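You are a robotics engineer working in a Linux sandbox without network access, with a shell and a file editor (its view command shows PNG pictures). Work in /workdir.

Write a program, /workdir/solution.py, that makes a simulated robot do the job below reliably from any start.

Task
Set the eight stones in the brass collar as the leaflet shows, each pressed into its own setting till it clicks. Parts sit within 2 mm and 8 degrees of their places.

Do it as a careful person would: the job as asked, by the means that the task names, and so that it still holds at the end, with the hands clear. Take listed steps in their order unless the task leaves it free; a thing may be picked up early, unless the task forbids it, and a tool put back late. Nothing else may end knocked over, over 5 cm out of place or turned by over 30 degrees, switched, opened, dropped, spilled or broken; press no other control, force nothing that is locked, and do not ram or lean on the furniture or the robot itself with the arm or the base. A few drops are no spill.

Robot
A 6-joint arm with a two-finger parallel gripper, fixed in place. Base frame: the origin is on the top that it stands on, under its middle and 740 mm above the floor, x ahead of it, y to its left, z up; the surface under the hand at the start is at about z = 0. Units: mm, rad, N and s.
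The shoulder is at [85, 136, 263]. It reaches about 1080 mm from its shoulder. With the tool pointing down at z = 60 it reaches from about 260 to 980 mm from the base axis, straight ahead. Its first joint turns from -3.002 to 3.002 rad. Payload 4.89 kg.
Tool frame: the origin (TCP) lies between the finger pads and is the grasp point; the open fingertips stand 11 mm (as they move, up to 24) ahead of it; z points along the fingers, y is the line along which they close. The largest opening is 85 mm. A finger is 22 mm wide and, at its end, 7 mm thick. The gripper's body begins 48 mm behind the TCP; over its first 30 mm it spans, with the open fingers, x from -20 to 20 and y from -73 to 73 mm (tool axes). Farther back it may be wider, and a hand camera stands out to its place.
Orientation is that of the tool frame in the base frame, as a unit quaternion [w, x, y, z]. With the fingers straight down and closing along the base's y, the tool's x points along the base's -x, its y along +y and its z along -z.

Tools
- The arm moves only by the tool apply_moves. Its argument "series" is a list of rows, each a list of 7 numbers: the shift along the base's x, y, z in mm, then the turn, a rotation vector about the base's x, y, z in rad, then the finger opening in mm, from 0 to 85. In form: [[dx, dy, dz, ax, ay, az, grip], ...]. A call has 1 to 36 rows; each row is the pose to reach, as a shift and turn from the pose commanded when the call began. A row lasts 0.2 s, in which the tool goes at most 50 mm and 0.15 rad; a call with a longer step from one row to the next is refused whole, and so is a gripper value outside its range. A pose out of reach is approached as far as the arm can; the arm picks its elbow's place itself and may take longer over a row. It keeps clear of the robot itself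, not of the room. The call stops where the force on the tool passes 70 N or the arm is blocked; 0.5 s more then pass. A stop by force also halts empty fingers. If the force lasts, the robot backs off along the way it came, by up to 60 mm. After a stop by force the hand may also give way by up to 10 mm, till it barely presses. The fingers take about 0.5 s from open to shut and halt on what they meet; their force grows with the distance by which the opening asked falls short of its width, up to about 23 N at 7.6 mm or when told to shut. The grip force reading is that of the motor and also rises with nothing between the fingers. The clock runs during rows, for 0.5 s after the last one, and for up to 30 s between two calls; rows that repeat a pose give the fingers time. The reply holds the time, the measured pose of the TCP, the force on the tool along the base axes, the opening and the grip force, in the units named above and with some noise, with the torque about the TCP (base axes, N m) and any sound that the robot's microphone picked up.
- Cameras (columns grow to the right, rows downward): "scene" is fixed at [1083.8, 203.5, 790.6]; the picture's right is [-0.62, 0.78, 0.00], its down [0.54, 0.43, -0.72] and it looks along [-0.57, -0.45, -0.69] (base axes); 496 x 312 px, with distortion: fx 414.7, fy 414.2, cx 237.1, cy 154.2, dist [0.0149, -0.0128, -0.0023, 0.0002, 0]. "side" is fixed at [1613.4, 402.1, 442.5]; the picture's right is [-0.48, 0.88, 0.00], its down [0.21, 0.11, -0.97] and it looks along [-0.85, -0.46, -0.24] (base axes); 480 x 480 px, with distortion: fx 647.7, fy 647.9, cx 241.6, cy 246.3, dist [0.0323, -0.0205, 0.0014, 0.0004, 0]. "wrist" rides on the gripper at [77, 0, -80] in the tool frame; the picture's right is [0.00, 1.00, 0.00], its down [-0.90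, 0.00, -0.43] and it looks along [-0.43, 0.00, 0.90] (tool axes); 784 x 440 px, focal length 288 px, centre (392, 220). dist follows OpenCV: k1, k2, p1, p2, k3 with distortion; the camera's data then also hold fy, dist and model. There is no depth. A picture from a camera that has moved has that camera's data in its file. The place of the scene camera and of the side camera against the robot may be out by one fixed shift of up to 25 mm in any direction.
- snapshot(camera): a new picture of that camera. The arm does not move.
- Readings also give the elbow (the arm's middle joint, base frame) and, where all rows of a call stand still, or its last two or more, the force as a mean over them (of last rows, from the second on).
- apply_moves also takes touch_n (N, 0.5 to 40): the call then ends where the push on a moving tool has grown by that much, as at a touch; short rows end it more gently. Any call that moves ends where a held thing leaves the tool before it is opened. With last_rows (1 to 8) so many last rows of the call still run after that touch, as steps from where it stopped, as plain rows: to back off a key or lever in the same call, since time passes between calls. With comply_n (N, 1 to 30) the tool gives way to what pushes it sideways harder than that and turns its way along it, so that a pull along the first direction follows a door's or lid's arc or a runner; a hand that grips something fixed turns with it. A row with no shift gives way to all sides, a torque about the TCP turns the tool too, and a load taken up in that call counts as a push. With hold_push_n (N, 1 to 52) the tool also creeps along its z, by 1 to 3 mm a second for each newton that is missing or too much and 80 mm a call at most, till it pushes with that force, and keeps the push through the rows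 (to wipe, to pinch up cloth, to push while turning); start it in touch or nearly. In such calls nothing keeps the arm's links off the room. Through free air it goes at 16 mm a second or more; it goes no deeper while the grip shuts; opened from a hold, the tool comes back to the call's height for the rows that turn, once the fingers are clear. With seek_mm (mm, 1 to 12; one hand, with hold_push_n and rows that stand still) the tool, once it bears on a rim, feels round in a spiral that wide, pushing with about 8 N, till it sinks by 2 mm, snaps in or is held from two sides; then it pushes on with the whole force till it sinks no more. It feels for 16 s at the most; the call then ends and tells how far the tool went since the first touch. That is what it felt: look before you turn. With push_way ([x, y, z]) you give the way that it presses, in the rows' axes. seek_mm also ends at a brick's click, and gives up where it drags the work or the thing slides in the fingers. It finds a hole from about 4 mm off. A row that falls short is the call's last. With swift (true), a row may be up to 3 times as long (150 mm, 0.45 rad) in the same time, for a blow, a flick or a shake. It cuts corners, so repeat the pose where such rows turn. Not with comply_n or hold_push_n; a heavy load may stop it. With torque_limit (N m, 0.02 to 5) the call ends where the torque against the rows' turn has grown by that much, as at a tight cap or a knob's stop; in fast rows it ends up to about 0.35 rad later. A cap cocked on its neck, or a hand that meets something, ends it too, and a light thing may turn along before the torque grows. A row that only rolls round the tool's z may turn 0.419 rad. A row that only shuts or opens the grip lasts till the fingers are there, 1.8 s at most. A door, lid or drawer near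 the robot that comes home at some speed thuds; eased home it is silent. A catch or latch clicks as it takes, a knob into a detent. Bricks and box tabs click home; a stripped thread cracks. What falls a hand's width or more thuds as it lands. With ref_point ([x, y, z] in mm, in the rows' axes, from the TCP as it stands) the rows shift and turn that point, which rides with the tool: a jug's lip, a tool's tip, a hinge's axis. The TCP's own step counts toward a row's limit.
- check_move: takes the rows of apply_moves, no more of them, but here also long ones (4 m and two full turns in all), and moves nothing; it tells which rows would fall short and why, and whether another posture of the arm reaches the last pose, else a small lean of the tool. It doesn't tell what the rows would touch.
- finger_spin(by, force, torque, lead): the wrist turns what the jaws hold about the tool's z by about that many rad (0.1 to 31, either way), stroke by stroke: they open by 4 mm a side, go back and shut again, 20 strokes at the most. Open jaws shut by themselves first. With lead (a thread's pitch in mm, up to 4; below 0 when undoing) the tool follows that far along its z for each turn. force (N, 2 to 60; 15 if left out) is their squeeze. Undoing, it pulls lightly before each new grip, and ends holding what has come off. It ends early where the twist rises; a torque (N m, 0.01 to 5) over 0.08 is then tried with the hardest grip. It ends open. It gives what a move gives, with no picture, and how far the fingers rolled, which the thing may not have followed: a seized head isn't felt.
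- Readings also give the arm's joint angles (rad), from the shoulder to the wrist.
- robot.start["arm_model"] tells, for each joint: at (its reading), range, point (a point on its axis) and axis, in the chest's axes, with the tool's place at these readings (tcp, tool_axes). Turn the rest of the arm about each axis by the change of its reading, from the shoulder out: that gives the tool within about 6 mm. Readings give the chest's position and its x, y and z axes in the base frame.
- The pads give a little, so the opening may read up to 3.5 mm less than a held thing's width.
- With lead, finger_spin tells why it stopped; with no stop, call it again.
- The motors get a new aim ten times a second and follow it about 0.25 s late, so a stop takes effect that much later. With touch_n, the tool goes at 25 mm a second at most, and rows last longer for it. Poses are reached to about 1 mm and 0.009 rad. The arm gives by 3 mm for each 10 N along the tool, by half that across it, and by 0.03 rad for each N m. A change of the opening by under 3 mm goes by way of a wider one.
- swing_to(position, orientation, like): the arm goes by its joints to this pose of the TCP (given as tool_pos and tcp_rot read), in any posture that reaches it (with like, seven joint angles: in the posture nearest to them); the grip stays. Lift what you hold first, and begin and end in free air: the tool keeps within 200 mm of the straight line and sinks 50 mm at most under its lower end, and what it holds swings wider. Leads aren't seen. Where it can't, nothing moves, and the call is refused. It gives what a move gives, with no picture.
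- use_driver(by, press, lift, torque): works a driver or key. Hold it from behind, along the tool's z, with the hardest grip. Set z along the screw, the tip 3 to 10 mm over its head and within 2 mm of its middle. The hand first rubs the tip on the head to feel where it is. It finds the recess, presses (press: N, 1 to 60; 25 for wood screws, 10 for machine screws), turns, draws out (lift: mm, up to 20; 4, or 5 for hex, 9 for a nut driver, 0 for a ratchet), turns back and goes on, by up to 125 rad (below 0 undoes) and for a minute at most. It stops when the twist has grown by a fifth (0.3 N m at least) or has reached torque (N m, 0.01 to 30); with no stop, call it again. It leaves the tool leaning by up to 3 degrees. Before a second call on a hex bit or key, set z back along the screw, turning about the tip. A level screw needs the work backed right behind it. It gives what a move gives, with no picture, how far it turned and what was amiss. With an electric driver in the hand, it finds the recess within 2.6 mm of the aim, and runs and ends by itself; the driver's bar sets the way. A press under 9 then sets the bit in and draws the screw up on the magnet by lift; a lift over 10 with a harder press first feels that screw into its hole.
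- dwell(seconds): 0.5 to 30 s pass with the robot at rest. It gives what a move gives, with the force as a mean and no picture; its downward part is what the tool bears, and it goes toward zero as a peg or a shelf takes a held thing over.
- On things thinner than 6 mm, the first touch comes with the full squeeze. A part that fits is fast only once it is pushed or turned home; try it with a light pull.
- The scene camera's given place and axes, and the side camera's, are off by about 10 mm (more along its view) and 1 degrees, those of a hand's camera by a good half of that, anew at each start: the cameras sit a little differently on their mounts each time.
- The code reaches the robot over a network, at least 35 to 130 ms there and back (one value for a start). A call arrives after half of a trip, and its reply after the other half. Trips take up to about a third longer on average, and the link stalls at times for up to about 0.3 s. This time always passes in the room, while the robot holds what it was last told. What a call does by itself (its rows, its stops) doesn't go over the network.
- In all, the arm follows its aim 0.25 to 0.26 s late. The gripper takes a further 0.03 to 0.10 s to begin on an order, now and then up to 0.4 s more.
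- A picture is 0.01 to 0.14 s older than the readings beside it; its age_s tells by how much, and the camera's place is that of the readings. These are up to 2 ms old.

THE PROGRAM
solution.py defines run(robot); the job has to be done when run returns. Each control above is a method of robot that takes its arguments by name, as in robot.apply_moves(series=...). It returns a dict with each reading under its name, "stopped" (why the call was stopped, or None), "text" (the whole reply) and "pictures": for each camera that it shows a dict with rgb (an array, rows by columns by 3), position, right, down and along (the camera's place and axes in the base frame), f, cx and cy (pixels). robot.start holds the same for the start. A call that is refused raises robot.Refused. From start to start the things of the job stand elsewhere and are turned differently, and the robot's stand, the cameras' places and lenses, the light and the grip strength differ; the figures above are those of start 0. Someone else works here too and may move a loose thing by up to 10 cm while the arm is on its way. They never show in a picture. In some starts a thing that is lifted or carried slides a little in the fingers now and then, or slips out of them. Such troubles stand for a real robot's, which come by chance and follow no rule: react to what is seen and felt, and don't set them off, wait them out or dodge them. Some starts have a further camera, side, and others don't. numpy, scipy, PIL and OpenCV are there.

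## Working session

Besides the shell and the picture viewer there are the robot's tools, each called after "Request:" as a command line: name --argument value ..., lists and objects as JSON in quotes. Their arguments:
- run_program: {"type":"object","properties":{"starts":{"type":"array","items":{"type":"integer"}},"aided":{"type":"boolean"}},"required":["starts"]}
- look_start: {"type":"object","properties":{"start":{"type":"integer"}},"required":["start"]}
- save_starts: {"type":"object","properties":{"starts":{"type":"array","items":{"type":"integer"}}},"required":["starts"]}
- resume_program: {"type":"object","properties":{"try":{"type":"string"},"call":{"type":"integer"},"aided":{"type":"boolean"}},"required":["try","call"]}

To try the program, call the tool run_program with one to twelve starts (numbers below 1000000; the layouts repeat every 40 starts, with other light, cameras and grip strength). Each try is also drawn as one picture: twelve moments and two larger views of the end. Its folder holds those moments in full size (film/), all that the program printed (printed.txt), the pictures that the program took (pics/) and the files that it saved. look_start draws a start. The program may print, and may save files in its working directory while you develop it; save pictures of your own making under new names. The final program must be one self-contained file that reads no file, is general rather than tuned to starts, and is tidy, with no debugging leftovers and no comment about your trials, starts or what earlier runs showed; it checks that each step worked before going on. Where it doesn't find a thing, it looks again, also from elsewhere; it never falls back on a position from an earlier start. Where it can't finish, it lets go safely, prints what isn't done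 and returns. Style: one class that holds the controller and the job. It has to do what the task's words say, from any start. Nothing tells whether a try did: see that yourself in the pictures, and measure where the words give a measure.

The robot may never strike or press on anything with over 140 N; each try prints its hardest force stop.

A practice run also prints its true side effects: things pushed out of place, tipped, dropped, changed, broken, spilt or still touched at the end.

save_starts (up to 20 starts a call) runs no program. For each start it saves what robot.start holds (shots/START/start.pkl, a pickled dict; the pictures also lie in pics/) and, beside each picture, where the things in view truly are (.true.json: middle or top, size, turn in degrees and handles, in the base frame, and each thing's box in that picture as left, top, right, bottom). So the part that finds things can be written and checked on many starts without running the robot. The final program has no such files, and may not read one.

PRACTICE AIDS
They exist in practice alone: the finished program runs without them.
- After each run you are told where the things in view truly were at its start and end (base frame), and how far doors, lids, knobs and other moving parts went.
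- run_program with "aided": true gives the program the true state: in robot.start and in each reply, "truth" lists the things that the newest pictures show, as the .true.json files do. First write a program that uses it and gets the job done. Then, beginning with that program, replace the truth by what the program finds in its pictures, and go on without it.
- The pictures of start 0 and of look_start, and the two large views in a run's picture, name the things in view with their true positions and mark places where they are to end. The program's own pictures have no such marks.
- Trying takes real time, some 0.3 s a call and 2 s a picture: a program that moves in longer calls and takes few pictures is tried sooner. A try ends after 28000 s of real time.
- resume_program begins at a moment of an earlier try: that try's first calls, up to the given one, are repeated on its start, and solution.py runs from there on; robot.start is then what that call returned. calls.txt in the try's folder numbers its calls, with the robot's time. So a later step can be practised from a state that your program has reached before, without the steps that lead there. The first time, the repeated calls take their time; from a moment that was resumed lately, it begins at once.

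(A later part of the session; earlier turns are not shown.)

```bash
cd /workdir; ls; wc -l src/*; cat src/build.sh; grep -v steer runs/012_start0/printed.txt | head -300
```

```text
dev
pics
runs
shots
solution.py
src
start0
    282 src/a_model.py
    219 src/b_vision.py
      1 src/boards.pkl
      4 src/build.sh
    641 src/c_job.py
     55 src/d_debug.py
   5550 src/o.png
     12 src/t_b.py
     16 src/t_off.py
   6780 total
#!/bin/sh
cd /workdir/src
if [ "$1" = final ]; then cat a_model.py b_vision.py c_job.py > ../solution.py; else cat a_model.py b_vision.py c_job.py d_debug.py $1 > ../solution.py; fi
python -m py_compile ../solution.py && rm -rf ../__pycache__
    look #0 t=7.0 look_at/find_board tool [ 448.44 -320.3   253.71]
    look #1 t=9.7 look_at/calibrate tool [ 444.87 -288.63   98.83]
    look #2 t=13.7 look_at/calibrate tool [ 479.38 -264.65   77.79]
    look #3 t=17.7 look_at/calibrate tool [ 451.36 -233.53   96.87]
    look #4 t=26.9 look_at/calibrate tool [ 415.78 -260.41   79.02]
    look #5 t=29.2 look_at/calibrate tool [ 415.27 -261.75  180.4 ]
    look #6 t=37.0 look_at/calibrate tool [ 505.31 -262.87   92.65]
mount [ 2.13  0.38 -1.89] [ 1.42 -1.14 -4.72] collar [450.0 -302.0 16.5 yaw 0.1 tilt 0.0]
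    look #7 t=41.9 look_at/<genexpr> tool [ 647.67 -313.76  297.94]
    look #8 t=45.2 look_at/<genexpr> tool [ 277.97 -313.08  298.85]
leaflet [354.4 -512.2 0.1 yaw 4.6 tilt 0.0] 215.0 [-96.0 -210.0 0.0 yaw 4.5 tilt 0.0] [('lapis', [886.0, -268.0], 0.15), ('turquoise', [657.0, -94.0], 0.23), ('amber', [184.0, -53.0], 0.05), ('coral', [318.0, -388.0], 0.3), ('coral', [581.0, -393.0], 0.29), ('lapis', [256.0, -439.0], 0.07), ('jade', [258.0, -115.0], 0.35), ('jade', [596.0, -192.0], 0.24)]
== t=45.2 turquoise clicks 0
    look #9 t=51.3 look_at/inspect tool [ 656.11 -148.45   89.04]
      first turquoise [657.6 -92.7 0.1 yaw 125.7 tilt 0.2] q 1.00 trust 0.32
      grasps 229 best cost 0.5 ready True open 8.0 lean 0 0.2s
    look #10 t=54.7 approach/pick tool [656.99 -93.36  52.1 ]
      fit turquoise n=2 [657.6 -92.7 0.1 yaw 125.7 tilt 0.2] -> [657.5 -92.7 0.4 yaw 125.8 tilt 0.4] q 0.99
      fit turquoise n=2 [657.5 -92.7 0.4 yaw 125.8 tilt 0.0] -> [657.5 -92.6 0.4 yaw 125.8 tilt 0.0] q 0.98
      grasps 230 best cost 0.0 ready True open 8.0 lean 0 0.2s
   t=63.5 held [-0.7   0.   27.91] op 30.1 width 29.6 ready True
   t=67.3 heard None stop stopped in row 12: the held thing left the tool; the commanded pose is z 64.1 F [-0.8  0.2  0. ] op 0.1
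Trouble: stopped in row 12: the held thing left the tool
== t=68.1 turquoise clicks 0
    look #11 t=69.9 look_at/inspect tool [ 610.39 -197.66   83.17]
    look #12 t=71.7 look_at/inspect tool [ 637.27 -175.82   90.57]
      first turquoise [618.0 -125.9 0.5 yaw -11.8 tilt 0.5] q 0.97 trust 0.31
      grasps 231 best cost 0.3 ready True open 8.0 lean 1 0.2s
    look #13 t=74.5 approach/pick tool [ 617.9  -126.37   52.78]
      fit turquoise n=2 [618.0 -125.9 0.5 yaw -11.8 tilt 0.5] -> [618.0 -125.9 0.4 yaw -11.7 tilt 0.1] q 0.92
      fit turquoise n=2 [618.0 -125.9 0.4 yaw -11.7 tilt 0.0] -> [618.0 -125.9 0.4 yaw -11.7 tilt 0.0] q 0.92
      grasps 230 best cost 0.0 ready True open 8.0 lean 0 0.2s
   t=79.5 held [-0.01 -0.   27.63] op 30.1 width 29.6 ready True
    look #14 t=88.3 insert/set_stone tool [ 447.7  -255.88   52.32]
      fit turquoise n=1 [447.7 -255.9 24.7 yaw 179.8 tilt 0.1] -> [447.7 -256.1 24.7 yaw -179.9 tilt 0.1] q 0.75
      collar [450.1 -302.0 16.5 yaw 0.1 tilt 0.0] moved [[0.1, 0.0], [0.1, 0.0], [0.1, 0.0]]
    look #15 t=102.8 look_at/check_setting tool [ 452.05 -226.38  108.73]
      collar [449.4 -301.9 16.5 yaw -0.0 tilt 0.0] moved [[-0.5, 0.0], [-0.7, -0.1], [-0.7, 0.2]]
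      fit turquoise n=1 [449.4 -255.5 16.5 yaw -0.0 tilt 0.0] -> [449.8 -255.4 16.7 yaw -0.2 tilt 0.2] q 0.71
   t=109.5 heard snap stop  z 53.2 F [-0.5 -0.2  2. ] op 0.1
   t=110.7 PRESS turquoise -> True
    look #16 t=112.5 look_at/check_setting tool [ 452.2  -227.21  108.5 ]
      collar [449.6 -301.9 16.5 yaw -0.1 tilt 0.0] moved [[0.2, 0.1], [0.2, 0.0], [0.2, 0.1]]
      fit turquoise n=1 [449.7 -255.5 16.5 yaw -0.1 tilt 0.0] -> [449.6 -255.5 16.8 yaw -0.3 tilt 0.2] q 0.72
== t=112.5 amber clicks 1
    look #17 t=116.7 look_at/inspect tool [261.42 -13.32  52.04]
      first amber [182.1 -46.9 2.0 yaw -83.7 tilt 0.3] q 0.92 trust 0.10
      grasps 24 best cost 57.1 ready False open 8.0 lean 41 0.1s
    look #18 t=119.7 approach/pick tool [190.93 -46.29  54.07]
      fit amber n=2 [182.1 -46.9 2.0 yaw -83.7 tilt 0.3] -> [182.1 -47.0 1.9 yaw -82.6 tilt 5.2] q 0.74
      fit amber n=2 [182.1 -47.0 1.9 yaw -82.6 tilt 0.0] -> [181.7 -46.7 1.5 yaw -83.0 tilt 0.0] q 0.74
      grasps 24 best cost 56.8 ready False open 8.0 lean 41 0.1s
   t=124.0 heard None stop stopped in row 3: the force on the tool changed by as much as was aske z 33.9 F [-0.1 -0.6  0.7] op 30.3
Trouble: the fingers met something beside the amber stone
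== t=125.2 amber clicks 1
    look #19 t=127.7 look_at/inspect tool [256.16 -39.28 114.9 ]
      first amber [181.7 -46.7 1.9 yaw -83.8 tilt 0.3] q 0.91 trust 0.12
      grasps 24 best cost 58.4 ready False open 8.0 lean 41 0.1s
    look #20 t=131.5 approach/pick tool [189.94 -51.9   53.88]
      fit amber n=2 [181.7 -46.7 1.9 yaw -83.8 tilt 0.3] -> [181.8 -46.8 2.0 yaw -82.9 tilt 1.9] q 0.90
      fit amber n=2 [181.8 -46.8 2.0 yaw -82.9 tilt 0.0] -> [181.7 -46.6 2.0 yaw -83.1 tilt 0.0] q 0.89
      grasps 24 best cost 58.2 ready False open 8.0 lean 41 0.1s
   t=135.0 heard None stop stopped in row 4: the force on the tool changed by as much as was aske z 33.8 F [ 1.8 -0.2  2.4] op 31.2
Trouble: the fingers met something beside the amber stone
== t=136.2 amber clicks 1
    look #21 t=138.6 look_at/inspect tool [250.53 -80.01 115.15]
      first amber [181.6 -46.9 1.2 yaw -82.4 tilt 0.1] q 0.83 trust 0.13
      grasps 24 best cost 58.2 ready False open 8.0 lean 41 0.1s
    look #22 t=142.2 approach/pick tool [186.12 -47.59  52.79]
      fit amber n=2 [181.6 -46.9 1.2 yaw -82.4 tilt 0.1] -> [181.7 -46.9 1.9 yaw -83.2 tilt 2.6] q 0.82
      fit amber n=2 [181.7 -46.9 1.9 yaw -83.2 tilt 0.0] -> [181.4 -46.8 1.6 yaw -83.0 tilt 0.0] q 0.78
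      grasps 24 best cost 58.4 ready False open 8.0 lean 41 0.1s
   t=145.8 heard None stop stopped in row 4: the force on the tool changed by as much as was aske z 34.2 F [1.1 0.4 1.8] op 29.0
Trouble: the fingers met something beside the amber stone
== t=146.9 amber clicks 1
    look #23 t=149.4 look_at/inspect tool [256.5  -41.84 115.28]
      first amber [181.6 -47.0 -0.1 yaw -82.4 tilt 0.3] q 0.87 trust 0.11
      grasps 16 best cost 60.6 ready False open 8.0 lean 34 0.1s
    look #24 t=154.1 approach/pick tool [189.05 -50.1   51.5 ]
      fit amber n=2 [181.6 -47.0 -0.1 yaw -82.4 tilt 0.3] -> [181.8 -46.9 1.6 yaw -83.7 tilt 2.0] q 0.77
      fit amber n=2 [181.8 -46.9 1.6 yaw -83.7 tilt 0.0] -> [181.6 -46.8 1.6 yaw -83.8 tilt 0.0] q 0.79
      grasps 24 best cost 58.2 ready False open 8.0 lean 41 0.1s
   t=158.8 heard None stop stopped in row 4: the force on the tool changed by as much as was aske z 33.8 F [ 0.9  0.2 -0.5] op 30.5
Trouble: the fingers met something beside the amber stone
== t=160.0 amber clicks 1
    look #25 t=162.5 look_at/inspect tool [250.79 -78.78 112.45]
      first amber [181.4 -47.1 0.8 yaw -82.4 tilt 0.2] q 0.88 trust 0.12
      grasps 24 best cost 58.1 ready False open 8.0 lean 41 0.1s
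    look #26 t=166.5 approach/pick tool [186.68 -45.5   52.2 ]
      fit amber n=2 [181.4 -47.1 0.8 yaw -82.4 tilt 0.2] -> [181.2 -47.4 2.2 yaw -83.9 tilt 5.8] q 0.79
      grasps 22 best cost 57.6 ready False open 8.0 lean 38 0.1s
   t=170.5 heard None stop stopped in row 4: the force on the tool changed by as much as was aske z 33.2 F [-0.6 -0.4 -0.7] op 29.4
Trouble: the fingers met something beside the amber stone
== t=171.7 amber clicks 1
    look #27 t=174.2 look_at/inspect tool [258.47 -45.65 115.95]
      first amber [181.5 -46.9 1.6 yaw -83.0 tilt 0.3] q 0.90 trust 0.12
      grasps 24 best cost 58.4 ready False open 8.0 lean 41 0.1s
    look #28 t=178.0 approach/pick tool [189.48 -51.46  52.15]
      fit amber n=2 [181.5 -46.9 1.6 yaw -83.0 tilt 0.3] -> [181.7 -46.8 1.9 yaw -83.3 tilt 1.2] q 0.82
      fit amber n=2 [181.7 -46.8 1.9 yaw -83.3 tilt 0.0] -> [181.5 -46.8 1.9 yaw -83.3 tilt 0.0] q 0.84
      grasps 24 best cost 58.2 ready False open 8.0 lean 41 0.1s
   t=181.5 heard None stop stopped in row 4: the force on the tool changed by as much as was aske z 34.5 F [-0.4 -0.3  0.9] op 30.2
Trouble: the fingers met something beside the amber stone
== t=182.7 amber clicks 1
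    look #29 t=185.0 look_at/inspect tool [246.76 -75.05  74.36]
      first amber [181.6 -46.9 1.5 yaw -82.3 tilt 0.1] q 0.88 trust 0.12
      grasps 24 best cost 58.2 ready False open 8.0 lean 41 0.1s
    look #30 t=189.0 approach/pick tool [186.88 -45.9   52.69]
      fit amber n=2 [181.6 -46.9 1.5 yaw -82.3 tilt 0.1] -> [181.6 -46.9 1.8 yaw -82.8 tilt 0.9] q 0.83
      fit amber n=2 [181.6 -46.9 1.8 yaw -82.8 tilt 0.0] -> [181.5 -46.9 1.6 yaw -82.9 tilt 0.0] q 0.84
      grasps 24 best cost 58.4 ready False open 8.0 lean 41 0.1s
   t=192.8 heard None stop stopped in row 4: the force on the tool changed by as much as was aske z 33.8 F [ 0.8  0.4 -0.2] op 30.4
Trouble: the fingers met something beside the amber stone
== t=194.0 amber clicks 1
    look #31 t=197.0 look_at/inspect tool [247.26 -76.28  73.23]
      first amber [181.5 -46.9 1.5 yaw -81.7 tilt 0.1] q 0.87 trust 0.11
      grasps 24 best cost 58.2 ready False open 8.0 lean 41 0.1s
    look #32 t=200.0 approach/pick tool [189.71 -50.6   54.59]
      fit amber n=2 [181.5 -46.9 1.5 yaw -81.7 tilt 0.1] -> [181.3 -47.0 1.6 yaw -82.5 tilt 2.5] q 0.82
      fit amber n=2 [181.3 -47.0 1.6 yaw -82.5 tilt 0.0] -> [181.5 -46.7 1.7 yaw -82.3 tilt 0.0] q 0.78
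      grasps 24 best cost 58.2 ready False open 8.0 lean 41 0.1s
    look #33 t=205.7 approach/pick tool [184.97 -43.22  52.59]
      fit amber n=2 [181.5 -46.7 1.7 yaw -82.3 tilt 0.0] -> [181.5 -47.0 1.7 yaw -82.6 tilt 1.5] q 0.79
      fit amber n=2 [181.5 -47.0 1.7 yaw -82.6 tilt 0.0] -> [181.4 -46.8 1.6 yaw -82.4 tilt 0.0] q 0.79
      grasps 24 best cost 58.3 ready False open 8.0 lean 41 0.1s
   t=211.2 heard None stop stopped in row 4: the force on the tool changed by as much as was aske z 31.0 F [-0.2 -0.5 -0.5] op 29.5
   t=215.3 held [-13.7   -0.89  23.82] op 22.1 width 21.9 ready False
   t=215.3 ASIDE
   t=222.2 heard None stop stopped in row 7: the force on the tool changed by as much as was aske z 47.6 F [ 0.2 -0.1  0.1] op 22.1
== t=224.8 amber clicks 1
    look #34 t=227.4 look_at/inspect tool [ 494.54 -319.99  110.46]
      first amber [447.9 -346.6 20.6 yaw -75.7 tilt 0.1] q 0.99 trust 0.10
      grasps 250 best cost 0.1 ready True open 8.0 lean 0 0.2s
    look #35 t=229.9 approach/pick tool [ 440.98 -345.5    72.26]
      fit amber n=2 [447.9 -346.6 20.6 yaw -75.7 tilt 0.1] -> [447.8 -346.3 19.5 yaw -75.2 tilt 2.6] q 0.72
      fit amber n=2 [447.8 -346.3 19.5 yaw -75.2 tilt 0.0] -> [447.9 -346.4 19.5 yaw -74.9 tilt 0.0] q 0.52
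      grasps 251 best cost 0.0 ready True open 8.0 lean 0 0.2s
   t=237.8 held [-4.3  0.  28. ] op 21.4 width 21.7 ready True
   t=241.0 heard None stop stopped in row 9: the held thing left the tool; the commanded pose is  z 62.4 F [-0.4  0.1 -0.1] op 0.4
Trouble: stopped in row 9: the held thing left the tool
== t=241.8 amber clicks 1
    look #36 t=243.6 look_at/inspect tool [ 465.23 -195.46   82.32]
    look #37 t=250.5 look_at/<genexpr> tool [ 647.73 -315.29  298.56]
    look #38 t=253.8 look_at/<genexpr> tool [ 274.5  -314.87  296.45]
    look #39 t=256.8 look_at/inspect tool [ 452.9  -369.49   89.58]
      first amber [447.8 -309.9 19.1 yaw -56.9 tilt 0.5] q 0.97 trust 0.11
      grasps 251 best cost 1.1 ready True open 8.0 lean 1 0.2s
    look #40 t=261.9 approach/pick tool [ 444.91 -313.02   71.71]
      fit amber n=2 [447.8 -309.9 19.1 yaw -56.9 tilt 0.5] -> [448.2 -309.9 19.5 yaw -56.7 tilt 3.9] q 0.71
      fit amber n=2 [448.2 -309.9 19.5 yaw -56.7 tilt 0.0] -> [447.8 -309.7 19.6 yaw -56.5 tilt 0.0] q 0.67
      grasps 252 best cost 0.0 ready True open 8.0 lean 0 0.2s
   t=272.0 held [-4.61  0.   28.14] op 21.7 width 21.7 ready True
    look #41 t=276.6 insert/set_stone tool [ 449.22 -217.51   53.4 ]
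      fit amber n=1 [449.3 -212.9 25.3 yaw -0.5 tilt 0.1] -> [449.4 -212.8 25.3 yaw -1.2 tilt 0.1] q 0.73
      collar [449.6 -301.8 16.5 yaw -0.1 tilt 0.0] moved [[-0.0, 0.1], [-0.1, 0.1], [-0.1, 0.1]]
   t=283.8 heard snap stop  z 44.3 F [0.4 0.8 1.7] op 21.7
    look #42 t=288.2 look_at/check_setting tool [ 450.09 -200.48  111.32]
      collar [449.1 -302.0 16.5 yaw 0.0 tilt 0.0] moved [[-0.5, -0.2], [-0.4, -0.1], [-0.4, -0.3]]
      fit amber n=1 [449.1 -212.6 16.5 yaw 0.0 tilt 0.0] -> [449.0 -210.4 16.5 yaw -1.2 tilt 0.0] q 0.29
Trouble: the amber stone does not lie in its setting
== t=289.1 amber clicks 2
    look #43 t=290.7 look_at/inspect tool [ 450.36 -160.39  107.41]
      first amber [449.2 -213.2 22.9 yaw 142.8 tilt 0.1] q 0.40 trust 0.11
    look #44 t=298.2 look_at/<genexpr> tool [ 277.89 -314.78  298.7 ]
    look #45 t=301.7 look_at/<genexpr> tool [ 650.91 -311.36  302.59]
    look #46 t=304.7 look_at/inspect tool [ 440.18 -264.24   85.45]
      first amber [448.8 -212.1 18.9 yaw 9.1 tilt 0.2] q 0.48 trust 0.12
      fit amber n=1 [449.1 -212.6 16.5 yaw 0.0 tilt 0.0] -> [449.6 -212.3 16.6 yaw -2.8 tilt 0.2] q 0.42
      grasps 482 best cost 1.5 ready True open 8.0 lean 0 0.3s
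    look #47 t=312.2 approach/pick tool [ 449.13 -215.16   70.93]
      fit amber n=2 [448.8 -212.1 18.9 yaw 9.1 tilt 0.2] -> [449.0 -212.3 18.0 yaw -2.2 tilt 4.2] q 0.22
Trouble: the amber stone is no longer where it was
== t=313.1 amber clicks 2
    look #48 t=315.4 look_at/inspect tool [ 437.37 -147.83   91.58]
      first amber [449.0 -213.3 23.9 yaw -0.3 tilt 0.3] q 0.66 trust 0.11
      fit amber n=1 [449.1 -212.6 16.5 yaw 0.0 tilt 0.0] -> [449.0 -213.0 16.7 yaw -0.2 tilt 0.1] q 0.16
      grasps 484 best cost 0.1 ready True open 8.0 lean 0 0.3s
    look #49 t=317.9 approach/pick tool [ 445.11 -216.95   78.78]
      fit amber n=2 [449.0 -213.3 23.9 yaw -0.3 tilt 0.3] -> [449.1 -213.6 23.6 yaw -0.4 tilt 2.2] q 0.13
Trouble: the amber stone is no longer where it was
== t=318.9 coral clicks 2
    look #50 t=321.1 look_at/inspect tool [ 320.76 -331.98   91.72]
      first coral [316.2 -386.8 0.2 yaw -5.4 tilt 0.6] q 1.00 trust 0.36
      grasps 483 best cost 2.1 ready True open 8.0 lean 1 0.4s
    look #51 t=324.0 approach/pick tool [ 314.28 -390.66   53.73]
      fit coral n=2 [316.2 -386.8 0.2 yaw -5.4 tilt 0.6] -> [316.2 -386.7 -0.8 yaw -5.5 tilt 2.5] q 0.88
      fit coral n=2 [316.2 -386.7 -0.8 yaw -5.5 tilt 0.0] -> [316.1 -386.6 -0.7 yaw -5.3 tilt 0.0] q 0.82
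      grasps 515 best cost 2.3 ready True open 8.0 lean 0 0.4s
    look #52 t=329.1 approach/pick tool [ 313.   -386.27   51.82]
      fit coral n=2 [316.1 -386.6 -0.7 yaw -5.3 tilt 0.0] -> [316.1 -386.8 0.2 yaw -5.0 tilt 0.2] q 0.86
      fit coral n=2 [316.1 -386.8 0.2 yaw -5.0 tilt 0.0] -> [316.1 -386.8 0.2 yaw -5.1 tilt 0.0] q 0.83
      grasps 487 best cost 1.8 ready True open 8.0 lean 0 0.4s
   t=334.8 held [-3.77  0.   27.8 ] op 24.1 width 23.6 ready True
    look #53 t=339.4 insert/set_stone tool [ 481.42 -267.68   55.53]
      fit coral n=1 [485.1 -267.6 27.7 yaw -0.5 tilt 0.2] -> [485.3 -267.8 27.7 yaw 0.2 tilt 0.2] q 0.58
      collar [449.5 -301.8 16.5 yaw 0.0 tilt 0.0] moved [[0.3, 0.2], [0.4, 0.2], [0.4, 0.2]]
   t=345.0 heard snap stop  z 45.1 F [ 2.1 -1.  -0.3] op 24.1
    look #54 t=349.9 look_at/check_setting tool [ 505.68 -269.4   110.28]
      collar [449.5 -301.0 16.5 yaw 0.1 tilt 0.0] moved [[-0.1, 0.7], [0.0, 0.9], [0.0, 0.6]]
      fit coral n=1 [486.7 -267.1 16.5 yaw 0.1 tilt 0.0] -> [486.8 -267.2 16.6 yaw -0.6 tilt 0.1] q 0.53
== t=349.9 coral clicks 2
    look #55 t=352.5 look_at/inspect tool [ 636.69 -392.59   87.59]
      first coral [579.8 -392.0 1.7 yaw -11.0 tilt 0.5] q 0.96 trust 0.40
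      grasps 585 best cost 1.9 ready True open 8.0 lean 0 0.4s
    look #56 t=354.9 approach/pick tool [ 584.21 -393.52   51.87]
      fit coral n=2 [579.8 -392.0 1.7 yaw -11.0 tilt 0.5] -> [579.8 -391.9 0.3 yaw -11.1 tilt 2.3] q 0.84
      fit coral n=2 [579.8 -391.9 0.3 yaw -11.1 tilt 0.0] -> [580.0 -392.0 0.2 yaw -11.0 tilt 0.0] q 0.87
      grasps 578 best cost 1.8 ready True open 8.0 lean 0 0.4s
   t=364.8 held [ 3.75  0.   27.58] op 24.0 width 23.6 ready True
   t=369.2 heard None stop stopped in row 15: the held thing left the tool; the commanded pose is z 62.0 F [-0.3 -0.1 -0.9] op 0.0
Trouble: stopped in row 15: the held thing left the tool
== t=370.0 coral clicks 2
    look #57 t=371.9 look_at/inspect tool [ 455.25 -364.25   81.23]
    look #58 t=373.8 look_at/inspect tool [ 503.34 -402.54   89.63]
      first coral [521.9 -347.0 17.9 yaw -5.6 tilt 0.3] q 0.88 trust 0.35
      grasps 368 best cost 0.2 ready True open 8.0 lean 0 0.3s
    look #59 t=376.6 approach/pick tool [ 520.52 -348.69   69.42]
      fit coral n=2 [521.9 -347.0 17.9 yaw -5.6 tilt 0.3] -> [521.8 -346.8 18.6 yaw -5.6 tilt 1.4] q 0.49
      fit coral n=2 [521.8 -346.8 18.6 yaw -5.6 tilt 0.0] -> [521.9 -346.9 18.7 yaw -5.9 tilt 0.0] q 0.44
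      grasps 270 best cost 0.1 ready True open 8.0 lean 0 0.2s
   t=383.2 held [-0.76  0.   27.7 ] op 24.4 width 23.6 ready True
    look #60 t=387.6 insert/set_stone tool [ 411.99 -268.29   52.43]
      fit coral n=1 [411.4 -268.3 24.7 yaw -59.5 tilt 0.3] -> [412.0 -267.8 24.7 yaw -57.8 tilt 0.3] q 0.41
   t=387.6 ASIDE
   t=392.2 heard None stop stopped in row 6: the force on the tool changed by as much as was aske z 51.6 F [ 1.   0.3 -0.6] op 24.4
== t=394.8 coral clicks 2
    look #61 t=396.6 look_at/inspect tool [ 396.16 -345.56  110.18]
    look #62 t=398.4 look_at/inspect tool [ 392.16 -346.71   88.77]
      first coral [449.6 -347.6 20.1 yaw -0.8 tilt 1.2] q 0.96 trust 0.32
      grasps 251 best cost 0.1 ready True open 8.0 lean 1 0.2s
    look #63 t=400.6 approach/pick tool [ 450.76 -348.6    73.06]
      fit coral n=2 [449.6 -347.6 20.1 yaw -0.8 tilt 1.2] -> [449.5 -347.4 19.3 yaw -0.9 tilt 2.1] q 0.74
      fit coral n=2 [449.5 -347.4 19.3 yaw -0.9 tilt 0.0] -> [449.6 -347.6 19.3 yaw -0.6 tilt 0.0] q 0.72
      grasps 251 best cost 0.1 ready True open 8.0 lean 0 0.2s
   t=410.1 held [ 0.42  0.   27.38] op 24.0 width 23.6 ready True
    look #64 t=413.7 insert/set_stone tool [ 412.77 -265.48   51.73]
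      fit coral n=1 [413.2 -265.5 24.4 yaw 0.1 tilt 0.1] -> [413.3 -265.4 24.4 yaw -0.3 tilt 0.1] q 0.78
      collar [449.3 -300.8 16.5 yaw 0.2 tilt 0.0] moved [[-0.3, 0.2], [-0.2, 0.3], [-0.2, 0.2]]
    look #65 t=426.6 look_at/check_setting tool [ 395.42 -265.38  109.38]
      collar [449.6 -301.0 16.5 yaw 0.3 tilt 0.0] moved [[0.2, -0.1], [0.4, 0.0], [0.4, -0.3]]
      fit coral n=1 [412.2 -267.3 16.5 yaw 0.3 tilt 0.0] -> [411.9 -267.4 16.6 yaw 0.4 tilt 0.0] q 0.56
   t=431.6 heard snap stop  z 53.9 F [-0.1  0.9  0.7] op 0.1
   t=432.8 PRESS coral -> True
    look #66 t=434.6 look_at/check_setting tool [ 393.74 -264.82  107.16]
      collar [449.7 -301.0 16.5 yaw 0.3 tilt 0.0] moved [[0.0, -0.0], [0.0, 0.0], [0.0, -0.0]]
      fit coral n=1 [412.2 -267.3 16.5 yaw 0.3 tilt 0.0] -> [412.0 -267.0 16.5 yaw -0.1 tilt 0.0] q 0.43
== t=434.6 coral clicks 2
    look #67 t=436.4 look_at/inspect tool [ 360.01 -263.81   98.49]
      first coral [413.3 -267.3 21.7 yaw 0.2 tilt 0.8] q 0.69 trust 0.40
      fit coral n=1 [412.2 -267.3 16.5 yaw 0.3 tilt 0.0] -> [412.3 -267.7 16.7 yaw 1.5 tilt 0.4] q 0.63
   t=445.1 PRESS coral -> True
    look #68 t=446.9 look_at/check_setting tool [ 395.62 -265.8   107.9 ]
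      collar [449.8 -301.3 16.5 yaw 0.2 tilt 0.0] moved [[0.3, -0.3], [0.2, -0.4], [0.2, -0.2]]
      fit coral n=1 [412.4 -267.6 16.5 yaw 0.2 tilt 0.0] -> [412.1 -267.6 16.5 yaw -0.0 tilt 0.0] q 0.42
== t=446.9 coral clicks 2
    look #69 t=448.6 look_at/inspect tool [ 364.05 -267.52   98.48]
      first coral [413.1 -267.7 20.1 yaw 1.6 tilt 0.4] q 0.59 trust 0.40
      fit coral n=1 [412.4 -267.6 16.5 yaw 0.2 tilt 0.0] -> [412.4 -268.0 16.7 yaw 0.6 tilt 0.2] q 0.72
   t=457.2 PRESS coral -> True
    look #70 t=459.2 look_at/check_setting tool [ 392.62 -265.16  110.39]
      collar [449.7 -301.3 16.5 yaw 0.2 tilt 0.0] moved [[-0.1, -0.0], [-0.2, -0.1], [-0.2, 0.0]]
      fit coral n=1 [412.3 -267.6 16.5 yaw 0.2 tilt 0.0] -> [412.1 -267.6 16.5 yaw 0.2 tilt 0.0] q 0.43
== t=459.2 coral clicks 2
    look #71 t=460.9 look_at/inspect tool [ 356.92 -269.07   98.99]
      first coral [412.8 -267.7 20.7 yaw 0.4 tilt 0.7] q 0.64 trust 0.36
      fit coral n=1 [412.3 -267.6 16.5 yaw 0.2 tilt 0.0] -> [412.1 -267.8 16.7 yaw 0.6 tilt 0.1] q 0.69
   t=470.8 PRESS coral -> True
    look #72 t=472.6 look_at/check_setting tool [ 395.55 -264.92  106.57]
      collar [449.9 -301.3 16.5 yaw 0.2 tilt 0.0] moved [[0.2, -0.0], [0.2, -0.0], [0.2, 0.0]]
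      fit coral n=1 [412.5 -267.6 16.5 yaw 0.2 tilt 0.0] -> [412.1 -267.2 16.5 yaw -0.1 tilt 0.0] q 0.39
== t=472.6 coral clicks 2
    look #73 t=474.4 look_at/inspect tool [ 359.36 -266.42   96.66]
      first coral [413.6 -267.3 21.4 yaw 0.4 tilt 0.9] q 0.76 trust 0.39
      fit coral n=1 [412.5 -267.6 16.5 yaw 0.2 tilt 0.0] -> [412.6 -267.9 16.7 yaw -0.0 tilt 0.5] q 0.76
   t=482.2 PRESS coral -> True
    look #74 t=484.0 look_at/check_setting tool [ 392.49 -264.64  109.82]
      collar [450.0 -301.2 16.5 yaw 0.2 tilt 0.0] moved [[0.1, 0.1], [0.1, 0.1], [0.1, 0.1]]
      fit coral n=1 [412.6 -267.5 16.5 yaw 0.2 tilt 0.0] -> [412.4 -267.5 16.6 yaw -0.2 tilt 0.0] q 0.50
== t=484.0 coral clicks 2
    look #75 t=485.7 look_at/inspect tool [ 358.82 -266.86   98.2 ]
      first coral [413.7 -267.7 22.0 yaw 0.2 tilt 0.9] q 0.71 trust 0.38
      fit coral n=1 [412.6 -267.5 16.5 yaw 0.2 tilt 0.0] -> [412.6 -268.2 16.7 yaw -0.3 tilt 0.4] q 0.77
   t=495.6 PRESS coral -> True
    look #76 t=497.5 look_at/check_setting tool [ 393.52 -262.6   108.18]
      collar [449.8 -301.7 16.5 yaw 0.3 tilt 0.0] moved [[-0.2, -0.5], [-0.1, -0.4], [-0.1, -0.6]]
      fit coral n=1 [412.5 -268.0 16.5 yaw 0.3 tilt 0.0] -> [412.2 -267.9 16.5 yaw 0.2 tilt 0.0] q 0.41
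== t=497.5 coral clicks 2
    look #77 t=499.2 look_at/inspect tool [ 359.02 -263.89   96.68]
      first coral [413.8 -267.7 22.1 yaw 0.5 tilt 0.7] q 0.71 trust 0.39
      fit coral n=1 [412.5 -268.0 16.5 yaw 0.3 tilt 0.0] -> [412.7 -268.3 16.8 yaw 1.1 tilt 0.5] q 0.71
   t=507.8 PRESS coral -> True
    look #78 t=509.6 look_at/check_setting tool [ 393.34 -267.34  109.36]
      collar [450.0 -302.1 16.5 yaw 0.4 tilt 0.0] moved [[0.0, -0.4], [0.2, -0.2], [0.2, -0.5]]
      fit coral n=1 [412.5 -268.5 16.5 yaw 0.4 tilt 0.0] -> [412.4 -268.6 16.6 yaw 0.3 tilt 0.1] q 0.40
== t=509.6 coral clicks 2
    look #79 t=511.4 look_at/inspect tool [ 359.06 -270.05   98.04]
      first coral [413.6 -268.7 21.8 yaw 0.3 tilt 0.8] q 0.71 trust 0.38
      fit coral n=1 [412.5 -268.5 16.5 yaw 0.4 tilt 0.0] -> [412.6 -269.0 16.7 yaw 0.3 tilt 0.2] q 0.72
   t=520.8 PRESS coral -> True
    look #80 t=523.1 look_at/check_setting tool [ 393.4  -266.9   110.71]
      collar [450.2 -301.8 16.4 yaw 0.2 tilt 0.0] moved [[0.4, 0.3], [0.1, 0.0], [0.1, 0.5]]
```

```bash
cd /workdir; cat src/a_model.py
```

```text
"""Sets the eight stones in the brass collar, in the order of the leaflet.

Lengths are in mm, angles in rad and forces in N. A pose is a 4 x 4 matrix. The board's frame has
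its origin on the table under the board's middle, with y toward the pendant.
"""
from itertools import product
from types import SimpleNamespace

import cv2
import numpy as np
from numpy.linalg import inv, norm
from scipy import ndimage
from scipy.spatial.transform import Rotation


# ---------------------------------------------------------------------------------- geometry

def frame(position=(0, 0, 0), turn=(0, 0, 0)):
    pose = np.eye(4)
    pose[:3, :3] = cv2.Rodrigues(np.array(turn, float))[0]
    pose[:3, 3] = position
    return pose


def level(x, y, z, yaw):
    return frame((x, y, z), (0, 0, yaw))


def spun(yaw):
    return level(0, 0, 0, yaw)


def raised(pose, by):
    return frame((0, 0, by)) @ pose


def apply(pose, points):
    points = np.asarray(points, float)
    return points @ pose[:3, :points.shape[-1]].T + pose[:3, 3]


def turn_between(start, end):
    return Rotation.from_matrix(end[:3, :3] @ start[:3, :3].T).as_rotvec()


def gap_between(one, other):
    """Distance of two poses, seen from above."""
    return norm(one[:2, 3] - other[:2, 3])


def yaw_of(pose):
    return np.arctan2(pose[1, 0], pose[0, 0])


def tilt_of(pose):
    return np.arccos(np.clip(pose[2, 2], -1, 1))


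def unit(vectors):
    return vectors / np.maximum(norm(vectors, axis=-1, keepdims=True), 1e-9)


def ellipse(a, b, taper=0.0):
    t = np.arange(48) * np.pi / 24
    return np.c_[a * np.cos(t) * (1 - taper * np.sin(t)), b * np.sin(t)]


def grid(span, step):
    """Points of a square raster about the origin; rows run along y."""
    line = np.arange(-span, span + step / 2, step)
    return np.dstack(np.meshgrid(line, line))


def look_up(raster, step, points):
    """Values of a square raster about the origin; its border holds for all beyond it."""
    last = len(raster) - 1
    index = np.rint(points[..., :2] / step + last / 2).astype(int).clip(0, last)
    return raster[index[..., 1], index[..., 0]]


def disc(radius):
    return (norm(grid(int(radius), 1), axis=2) <= radius + 0.2).astype(np.uint8)


def box_distance(points, low, high):
    return norm(np.maximum(np.maximum(np.subtract(low, points), points - high), 0), axis=-1)


def robust_fit(residual, x, sigma, rounds=5):
    """Fits x to pixel residuals that hold outliers, with a normal prior about zero."""
    sigma = np.asarray(sigma, float)
    steps = np.diag(np.minimum(sigma, 1) * 1e-3)
    for _ in range(rounds):
        r = residual(x)
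        if not len(r):
            break
        slopes = np.stack([(residual(x + h) - r) / h.sum() for h in steps], 1)
        scale = max(0.3, 1.5 * np.median(np.abs(r)))
        weighted = slopes.T / (4 * (scale ** 2 + r ** 2))
        x = x - np.linalg.solve(weighted @ slopes + np.diag(sigma ** -2), weighted @ r + x / sigma ** 2)
    return x


# ---------------------------------------------------------------------------------- the things

ORDER = ("turquoise", "amber", "coral", "coral", "lapis", "lapis", "jade", "jade")
FELT_Z, SEAT_Z, NECK_Z, BEZEL_Z, WALL_Z, TRAY_RIM_Z = 14.0, 16.4, 18.7, 20.2, 21.0, 9.3
STONE_HEIGHT = 13.1
NECK_CENTRE, NECK_RADIUS = (0, -42.65), 62.7
BOARD_HALF = (104.8, 124.0)
LEAFLET_HALF, LEAFLET_HEIGHT, LEAFLET_LEAN = 210.0, 265.0, 0.47
PEGBOARD_Y, PEGBOARD_Z, PACKS_Y, PACKS_Z = -405.0, 440.0, -295.0, 95.0

# Rings of a stone as (scale of its outline, height).
DOME = [(1, 0.6), (1, 9.0)] + [(np.cos(t), 9 + 4.3 * np.sin(t)) for t in np.radians([20, 40, 55, 70, 82])]
CROWN = [(1, 0.6), (1, 8.6), (0.6, 13.0)]


def stone_model(outline, rings, places, symmetry, grip):
    """A stone's own axes are the collar's when it is set; grip is a direction across its flats."""
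    solid = np.vstack([np.c_[outline * scale, np.full(len(outline), z)] for scale, z in rings])
    return SimpleNamespace(outline=outline, solid=solid, places=places, symmetry=symmetry, grip=grip)


STONES = {
    "turquoise": stone_model(ellipse(14.8, 19.83), DOME, [(0, 46.4)], 2, 0),
    "amber": stone_model(ellipse(10.42, 13.8, 0.31), DOME, [(0, 89.35)], 1, 0),
    "coral": stone_model(ellipse(13.63, 13.63)[::8], CROWN, [(37.24, 33.84), (-37.24, 33.84)], 6, np.pi / 2),
    "lapis": stone_model(np.vstack([apply(spun(k * np.pi / 2), [(12.58, -1.24), (12.58, 1.24)])[:, :2]
                                    for k in range(4)]), CROWN, [(64.0, 10.25), (-64.0, 10.25)], 4, np.pi / 4),
    "jade": stone_model(ellipse(8.82, 8.82), DOME, [(75.3, -18.8), (-75.3, -18.8)], 24, 0),
}

# The outer edge of the collar's right half, from the pendant's tip on.
COLLAR_EDGE = np.array([
    (0, 108.8), (2.2, 108.5), (5.0, 107.3), (7.4, 105.6), (8.5, 104.5), (12.8, 98.5), (13.6, 97.2), (15.5, 91.5),
    (16.2, 88.6), (16.3, 84.1), (14.7, 78.3), (12.1, 74.7), (9.8, 72.7), (9.2, 71.3), (9.4, 69.7), (10.2, 68.4),
    (13.6, 65.5), (17.1, 60.6), (17.8, 59.3), (20.1, 52.2), (20.5, 49.1), (21.3, 47.8), (22.8, 47.2), (24.4, 47.4),
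    (27.7, 50.4), (29.1, 51.0), (44.1, 51.1), (46.9, 50.3), (49.0, 48.3), (54.2, 40.9), (56.2, 35.3), (56.3, 33.8),
    (55.7, 29.3), (56.6, 28.0), (58.1, 27.3), (64.0, 28.5), (67.0, 28.1), (68.3, 27.5), (75.6, 22.2), (81.7, 13.7),
    (82.5, 10.8), (82.0, 7.9), (80.7, 5.3), (76.4, -0.8), (76.2, -2.5), (77.1, -3.9), (82.7, -6.3), (86.1, -9.2),
    (88.5, -13.0), (89.6, -17.3), (89.7, -20.3), (87.9, -25.9), (86.1, -28.3), (82.5, -31.1)])


def collar_outline():
    """Points along the outer and inner edges of the collar's plate, and their outward normals."""
    length = np.r_[0, np.cumsum(norm(np.diff(COLLAR_EDGE, axis=0), axis=1))]
    marks = np.arange(0.75, length[-1], 1.5)
    before, outer, after = (np.stack([np.interp(marks + d, length, c) for c in COLLAR_EDGE.T], 1)
                            for d in (-0.5, 0, 0.5))
    arc = np.arange(0.012, 1.3, 0.024)
    radial = np.c_[np.sin(arc), np.cos(arc)]
    points = np.vstack([outer, NECK_CENTRE + NECK_RADIUS * radial])
    normals = np.vstack([unit(after - before)[:, ::-1] * (-1, 1), -radial])
    return np.vstack([points, points * (-1, 1)]), np.vstack([normals, normals * (-1, 1)])


def board_raster():
    """The board from above: height, and the brightness and yellowness by which it is recognised."""
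    x, y = np.moveaxis(grid(170, BOARD_STEP), 2, 0)
    x = np.abs(x)
    neck = np.hypot(x, y - NECK_CENTRE[1])

    def inside(polygon, grow=0.0):
        corners = np.rint((polygon + 170) / BOARD_STEP).astype(np.int32)
        mask = cv2.fillPoly(np.zeros(x.shape, np.uint8), [corners], 1)
        return cv2.dilate(mask | mask[:, ::-1], disc(grow / BOARD_STEP)) > 0

    raster = np.zeros(x.shape + (3,), np.float32)
    raster[:] = 0, 1, 0.9
    raster[(x < 127) & (np.abs(y + 1.5) < 12.5)] = 3.5, 0.8, 0.4
    raster[np.hypot(x - 118, y + 2) < 6] = 7.5, 0.8, 0.4
    raster[(x < BOARD_HALF[0]) & (np.abs(y) < BOARD_HALF[1])] = WALL_Z, 0.1, 0.4
    raster[(x < BOARD_HALF[0] - 9.7) & (np.abs(y) < BOARD_HALF[1] - 10)] = FELT_Z, 0.1, 0.15
    raster[inside(np.vstack([COLLAR_EDGE, (70, -35), (0, -35)]))] = SEAT_Z, 0.9, 1.5
    raster[((neck < 69) & (y < -33)) | (np.hypot(x - 19.2, y - 88) < 3.2)] = NECK_Z, 0.6, 0.8
    raster[neck < NECK_RADIUS] = NECK_Z, 0.45, 0.3
    for stone in STONES.values():
        raster[inside(stone.outline + stone.places[0], 3)] = BEZEL_Z, 0.9, 1.5
    return raster


BOARD_STEP = 0.5
BOARD = board_raster()
OUTLINE, OUTLINE_NORMALS = collar_outline()


# ---------------------------------------------------------------------------------- the robot

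SHOULDER = np.array([60.0, 0, 263])
UPPER_ARM, FOREARM, ARM_OFFSET, WRIST_LINK, TOOL_LENGTH = 425.0, 392.0, 134.0, 100.0, 242.0
JOINT_LOW = np.array([-2.9, -1.6, 0.15, -1.1, 0.4, -3.0])
JOINT_HIGH = np.array([2.9, 1.9, 2.8, 4.7, 2.74, 3.0])
STAND = (-220, -210, 0), (160, 210, 102)
TOOL_DOWN = frame(turn=(0, np.pi, 0))
CAMERA = frame((77, 0, -80), (0, -np.radians(25.5), 0)) @ spun(np.pi / 2)
HAND_SPHERES = np.array([(0, 45, -25, 17), (0, -45, -25, 17), (0, 53, -62, 22), (0, -53, -62, 22), (0, 0, -62, 24),
                         (0, 0, -105, 42), (0, 0, -150, 45), (0, 0, -195, 42), (0, 0, -250, 50), (80, 0, -90, 30)])


def tool_pose(position, yaw, lean=0.0):
    """Fingers down, then leaned about the line along which they close."""
    return level(*position, yaw) @ TOOL_DOWN @ frame(turn=(0, lean, 0))


def posture(tool):
    """Joint angles and spheres (x, y, z, radius) round the arm, or None if it cannot take the pose."""
    wrist = tool[:3, 3] - TOOL_LENGTH * tool[:3, 2] - SHOULDER
    reach = np.hypot(*wrist[:2])
    if reach <= ARM_OFFSET:
        return None
    pan = np.arctan2(wrist[1], wrist[0]) - np.arcsin(ARM_OFFSET / reach)
    ahead, left = np.array([np.cos(pan), np.sin(pan), 0]), np.array([-np.sin(pan), np.cos(pan), 0])
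    link = unit(np.cross(tool[:3, 2], left))
    end = wrist - WRIST_LINK * link - ARM_OFFSET * left
    cosine = (end @ end - UPPER_ARM ** 2 - FOREARM ** 2) / (2 * UPPER_ARM * FOREARM)
    if abs(cosine) >= 1:
        return None
    bend = np.arccos(cosine)
    lift = np.arctan2(end @ ahead, end[2]) - np.arctan2(FOREARM * np.sin(bend), UPPER_ARM + FOREARM * cosine)
    joints = np.array([pan, lift, bend, lift + bend + np.arctan2(link[2], link @ ahead),
                       np.arccos(tool[:3, 2] @ left), np.arctan2(left @ tool[:3, 0], left @ tool[:3, 1])])
    if (joints < JOINT_LOW).any() or (joints > JOINT_HIGH).any():
        return None
    elbow = UPPER_ARM * (np.sin(lift) * ahead + (0, 0, np.cos(lift)))
    centres = np.vstack([end + np.outer((-15, 60, 150), left), np.linspace(end, elbow, 7)[1:],
                         np.linspace(elbow, elbow / 2, 3) + ARM_OFFSET * left]) + SHOULDER
    return joints, np.c_[centres, [48] * 8 + [65] * 4]


def tip_ahead(opening):
    """How far the fingertips stand ahead of the TCP."""
    return np.sqrt(57.5 ** 2 - (opening / 2 - 5.5) ** 2) - 33


def finger_hulls(opening):
    """Corners of the convex parts of the hand that its camera sees, in the tool frame."""
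    tip, half = tip_ahead(opening), opening / 2
    parts = ([(11, half, half + 7, tip), (11, half, half + 7, tip - 38)],
             [(8, half + 6, half + 10, tip - 9), (14, half, half + 14, tip - 38)],
             [(14, half - 1, half + 34, tip - 39), (20, min(half, 8), 78, -62), (38, 0, 70, -85)])
    return [np.array([(x, side * y, z) for wide, inner, outer, z in part for x in (wide, -wide) for y in (inner, outer)])
            for side in (1, -1) for part in parts]


def finger_points(shut, opening):
    """Points on the underside of the room that the fingers sweep between two openings."""
    tip, outer = tip_ahead(shut), opening / 2 + 7
    across = np.linspace(shut / 2 + 1, outer, 7)
    points = [(x, y, tip) for x in np.linspace(-11, 11, 12) for y in across]
    points += [(x, y, tip - up) for x in (-11, 11) for y in across[::2] for up in (3, 6, 10, 15, 22, 30)]
    points += [(x, outer + 2 + up / 8, tip - up) for x in np.linspace(-9, 9, 7) for up in (8, 14, 22)]
    return np.vstack([points, np.multiply(points, (1, -1, 1))])


def path_between(start, end, arc=False, pace=40.0):
    """Poses from start to end, straight or round the base; the wrist turns the way its joint allows."""
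    def split(pose):
        axis = np.cross((0, 0, -1), pose[:3, 2])
        tilt = unit(axis) * np.arctan2(norm(axis), -pose[2, 2])
        x, y, z = pose[:3, 3] - SHOULDER
        place = (np.hypot(x, y), np.arctan2(y, x), z) if arc else (x, y, z)
        return np.r_[place, tilt, yaw_of(frame(turn=-tilt) @ pose @ TOOL_DOWN)]

    def join(values):
        a, b, z = values[:3]
        place = (a * np.cos(b), a * np.sin(b), z) if arc else (a, b, z)
        return frame(SHOULDER + place, values[3:6]) @ spun(values[6]) @ TOOL_DOWN

    first, last = split(start), split(end)
    arms = posture(start), posture(end)
    wanted = 0.0
    if all(arms):
        change = arms[1][0] - arms[0][0]
        wanted = change[0] - change[5]
    last[6] += 2 * np.pi * np.round((wanted - last[6] + first[6]) / (2 * np.pi))
    probes = np.array([join(values)[:3, 3] for values in np.linspace(first, last, 9)])
    length = 8 * norm(np.diff(probes, axis=0), axis=1).max()
    count = int(max(length / pace, (norm(last[3:6] - first[3:6]) + abs(last[6] - first[6])) / 0.135)) + 1
    return [join(values) for values in np.linspace(first, last, count + 1)[1:]]
```

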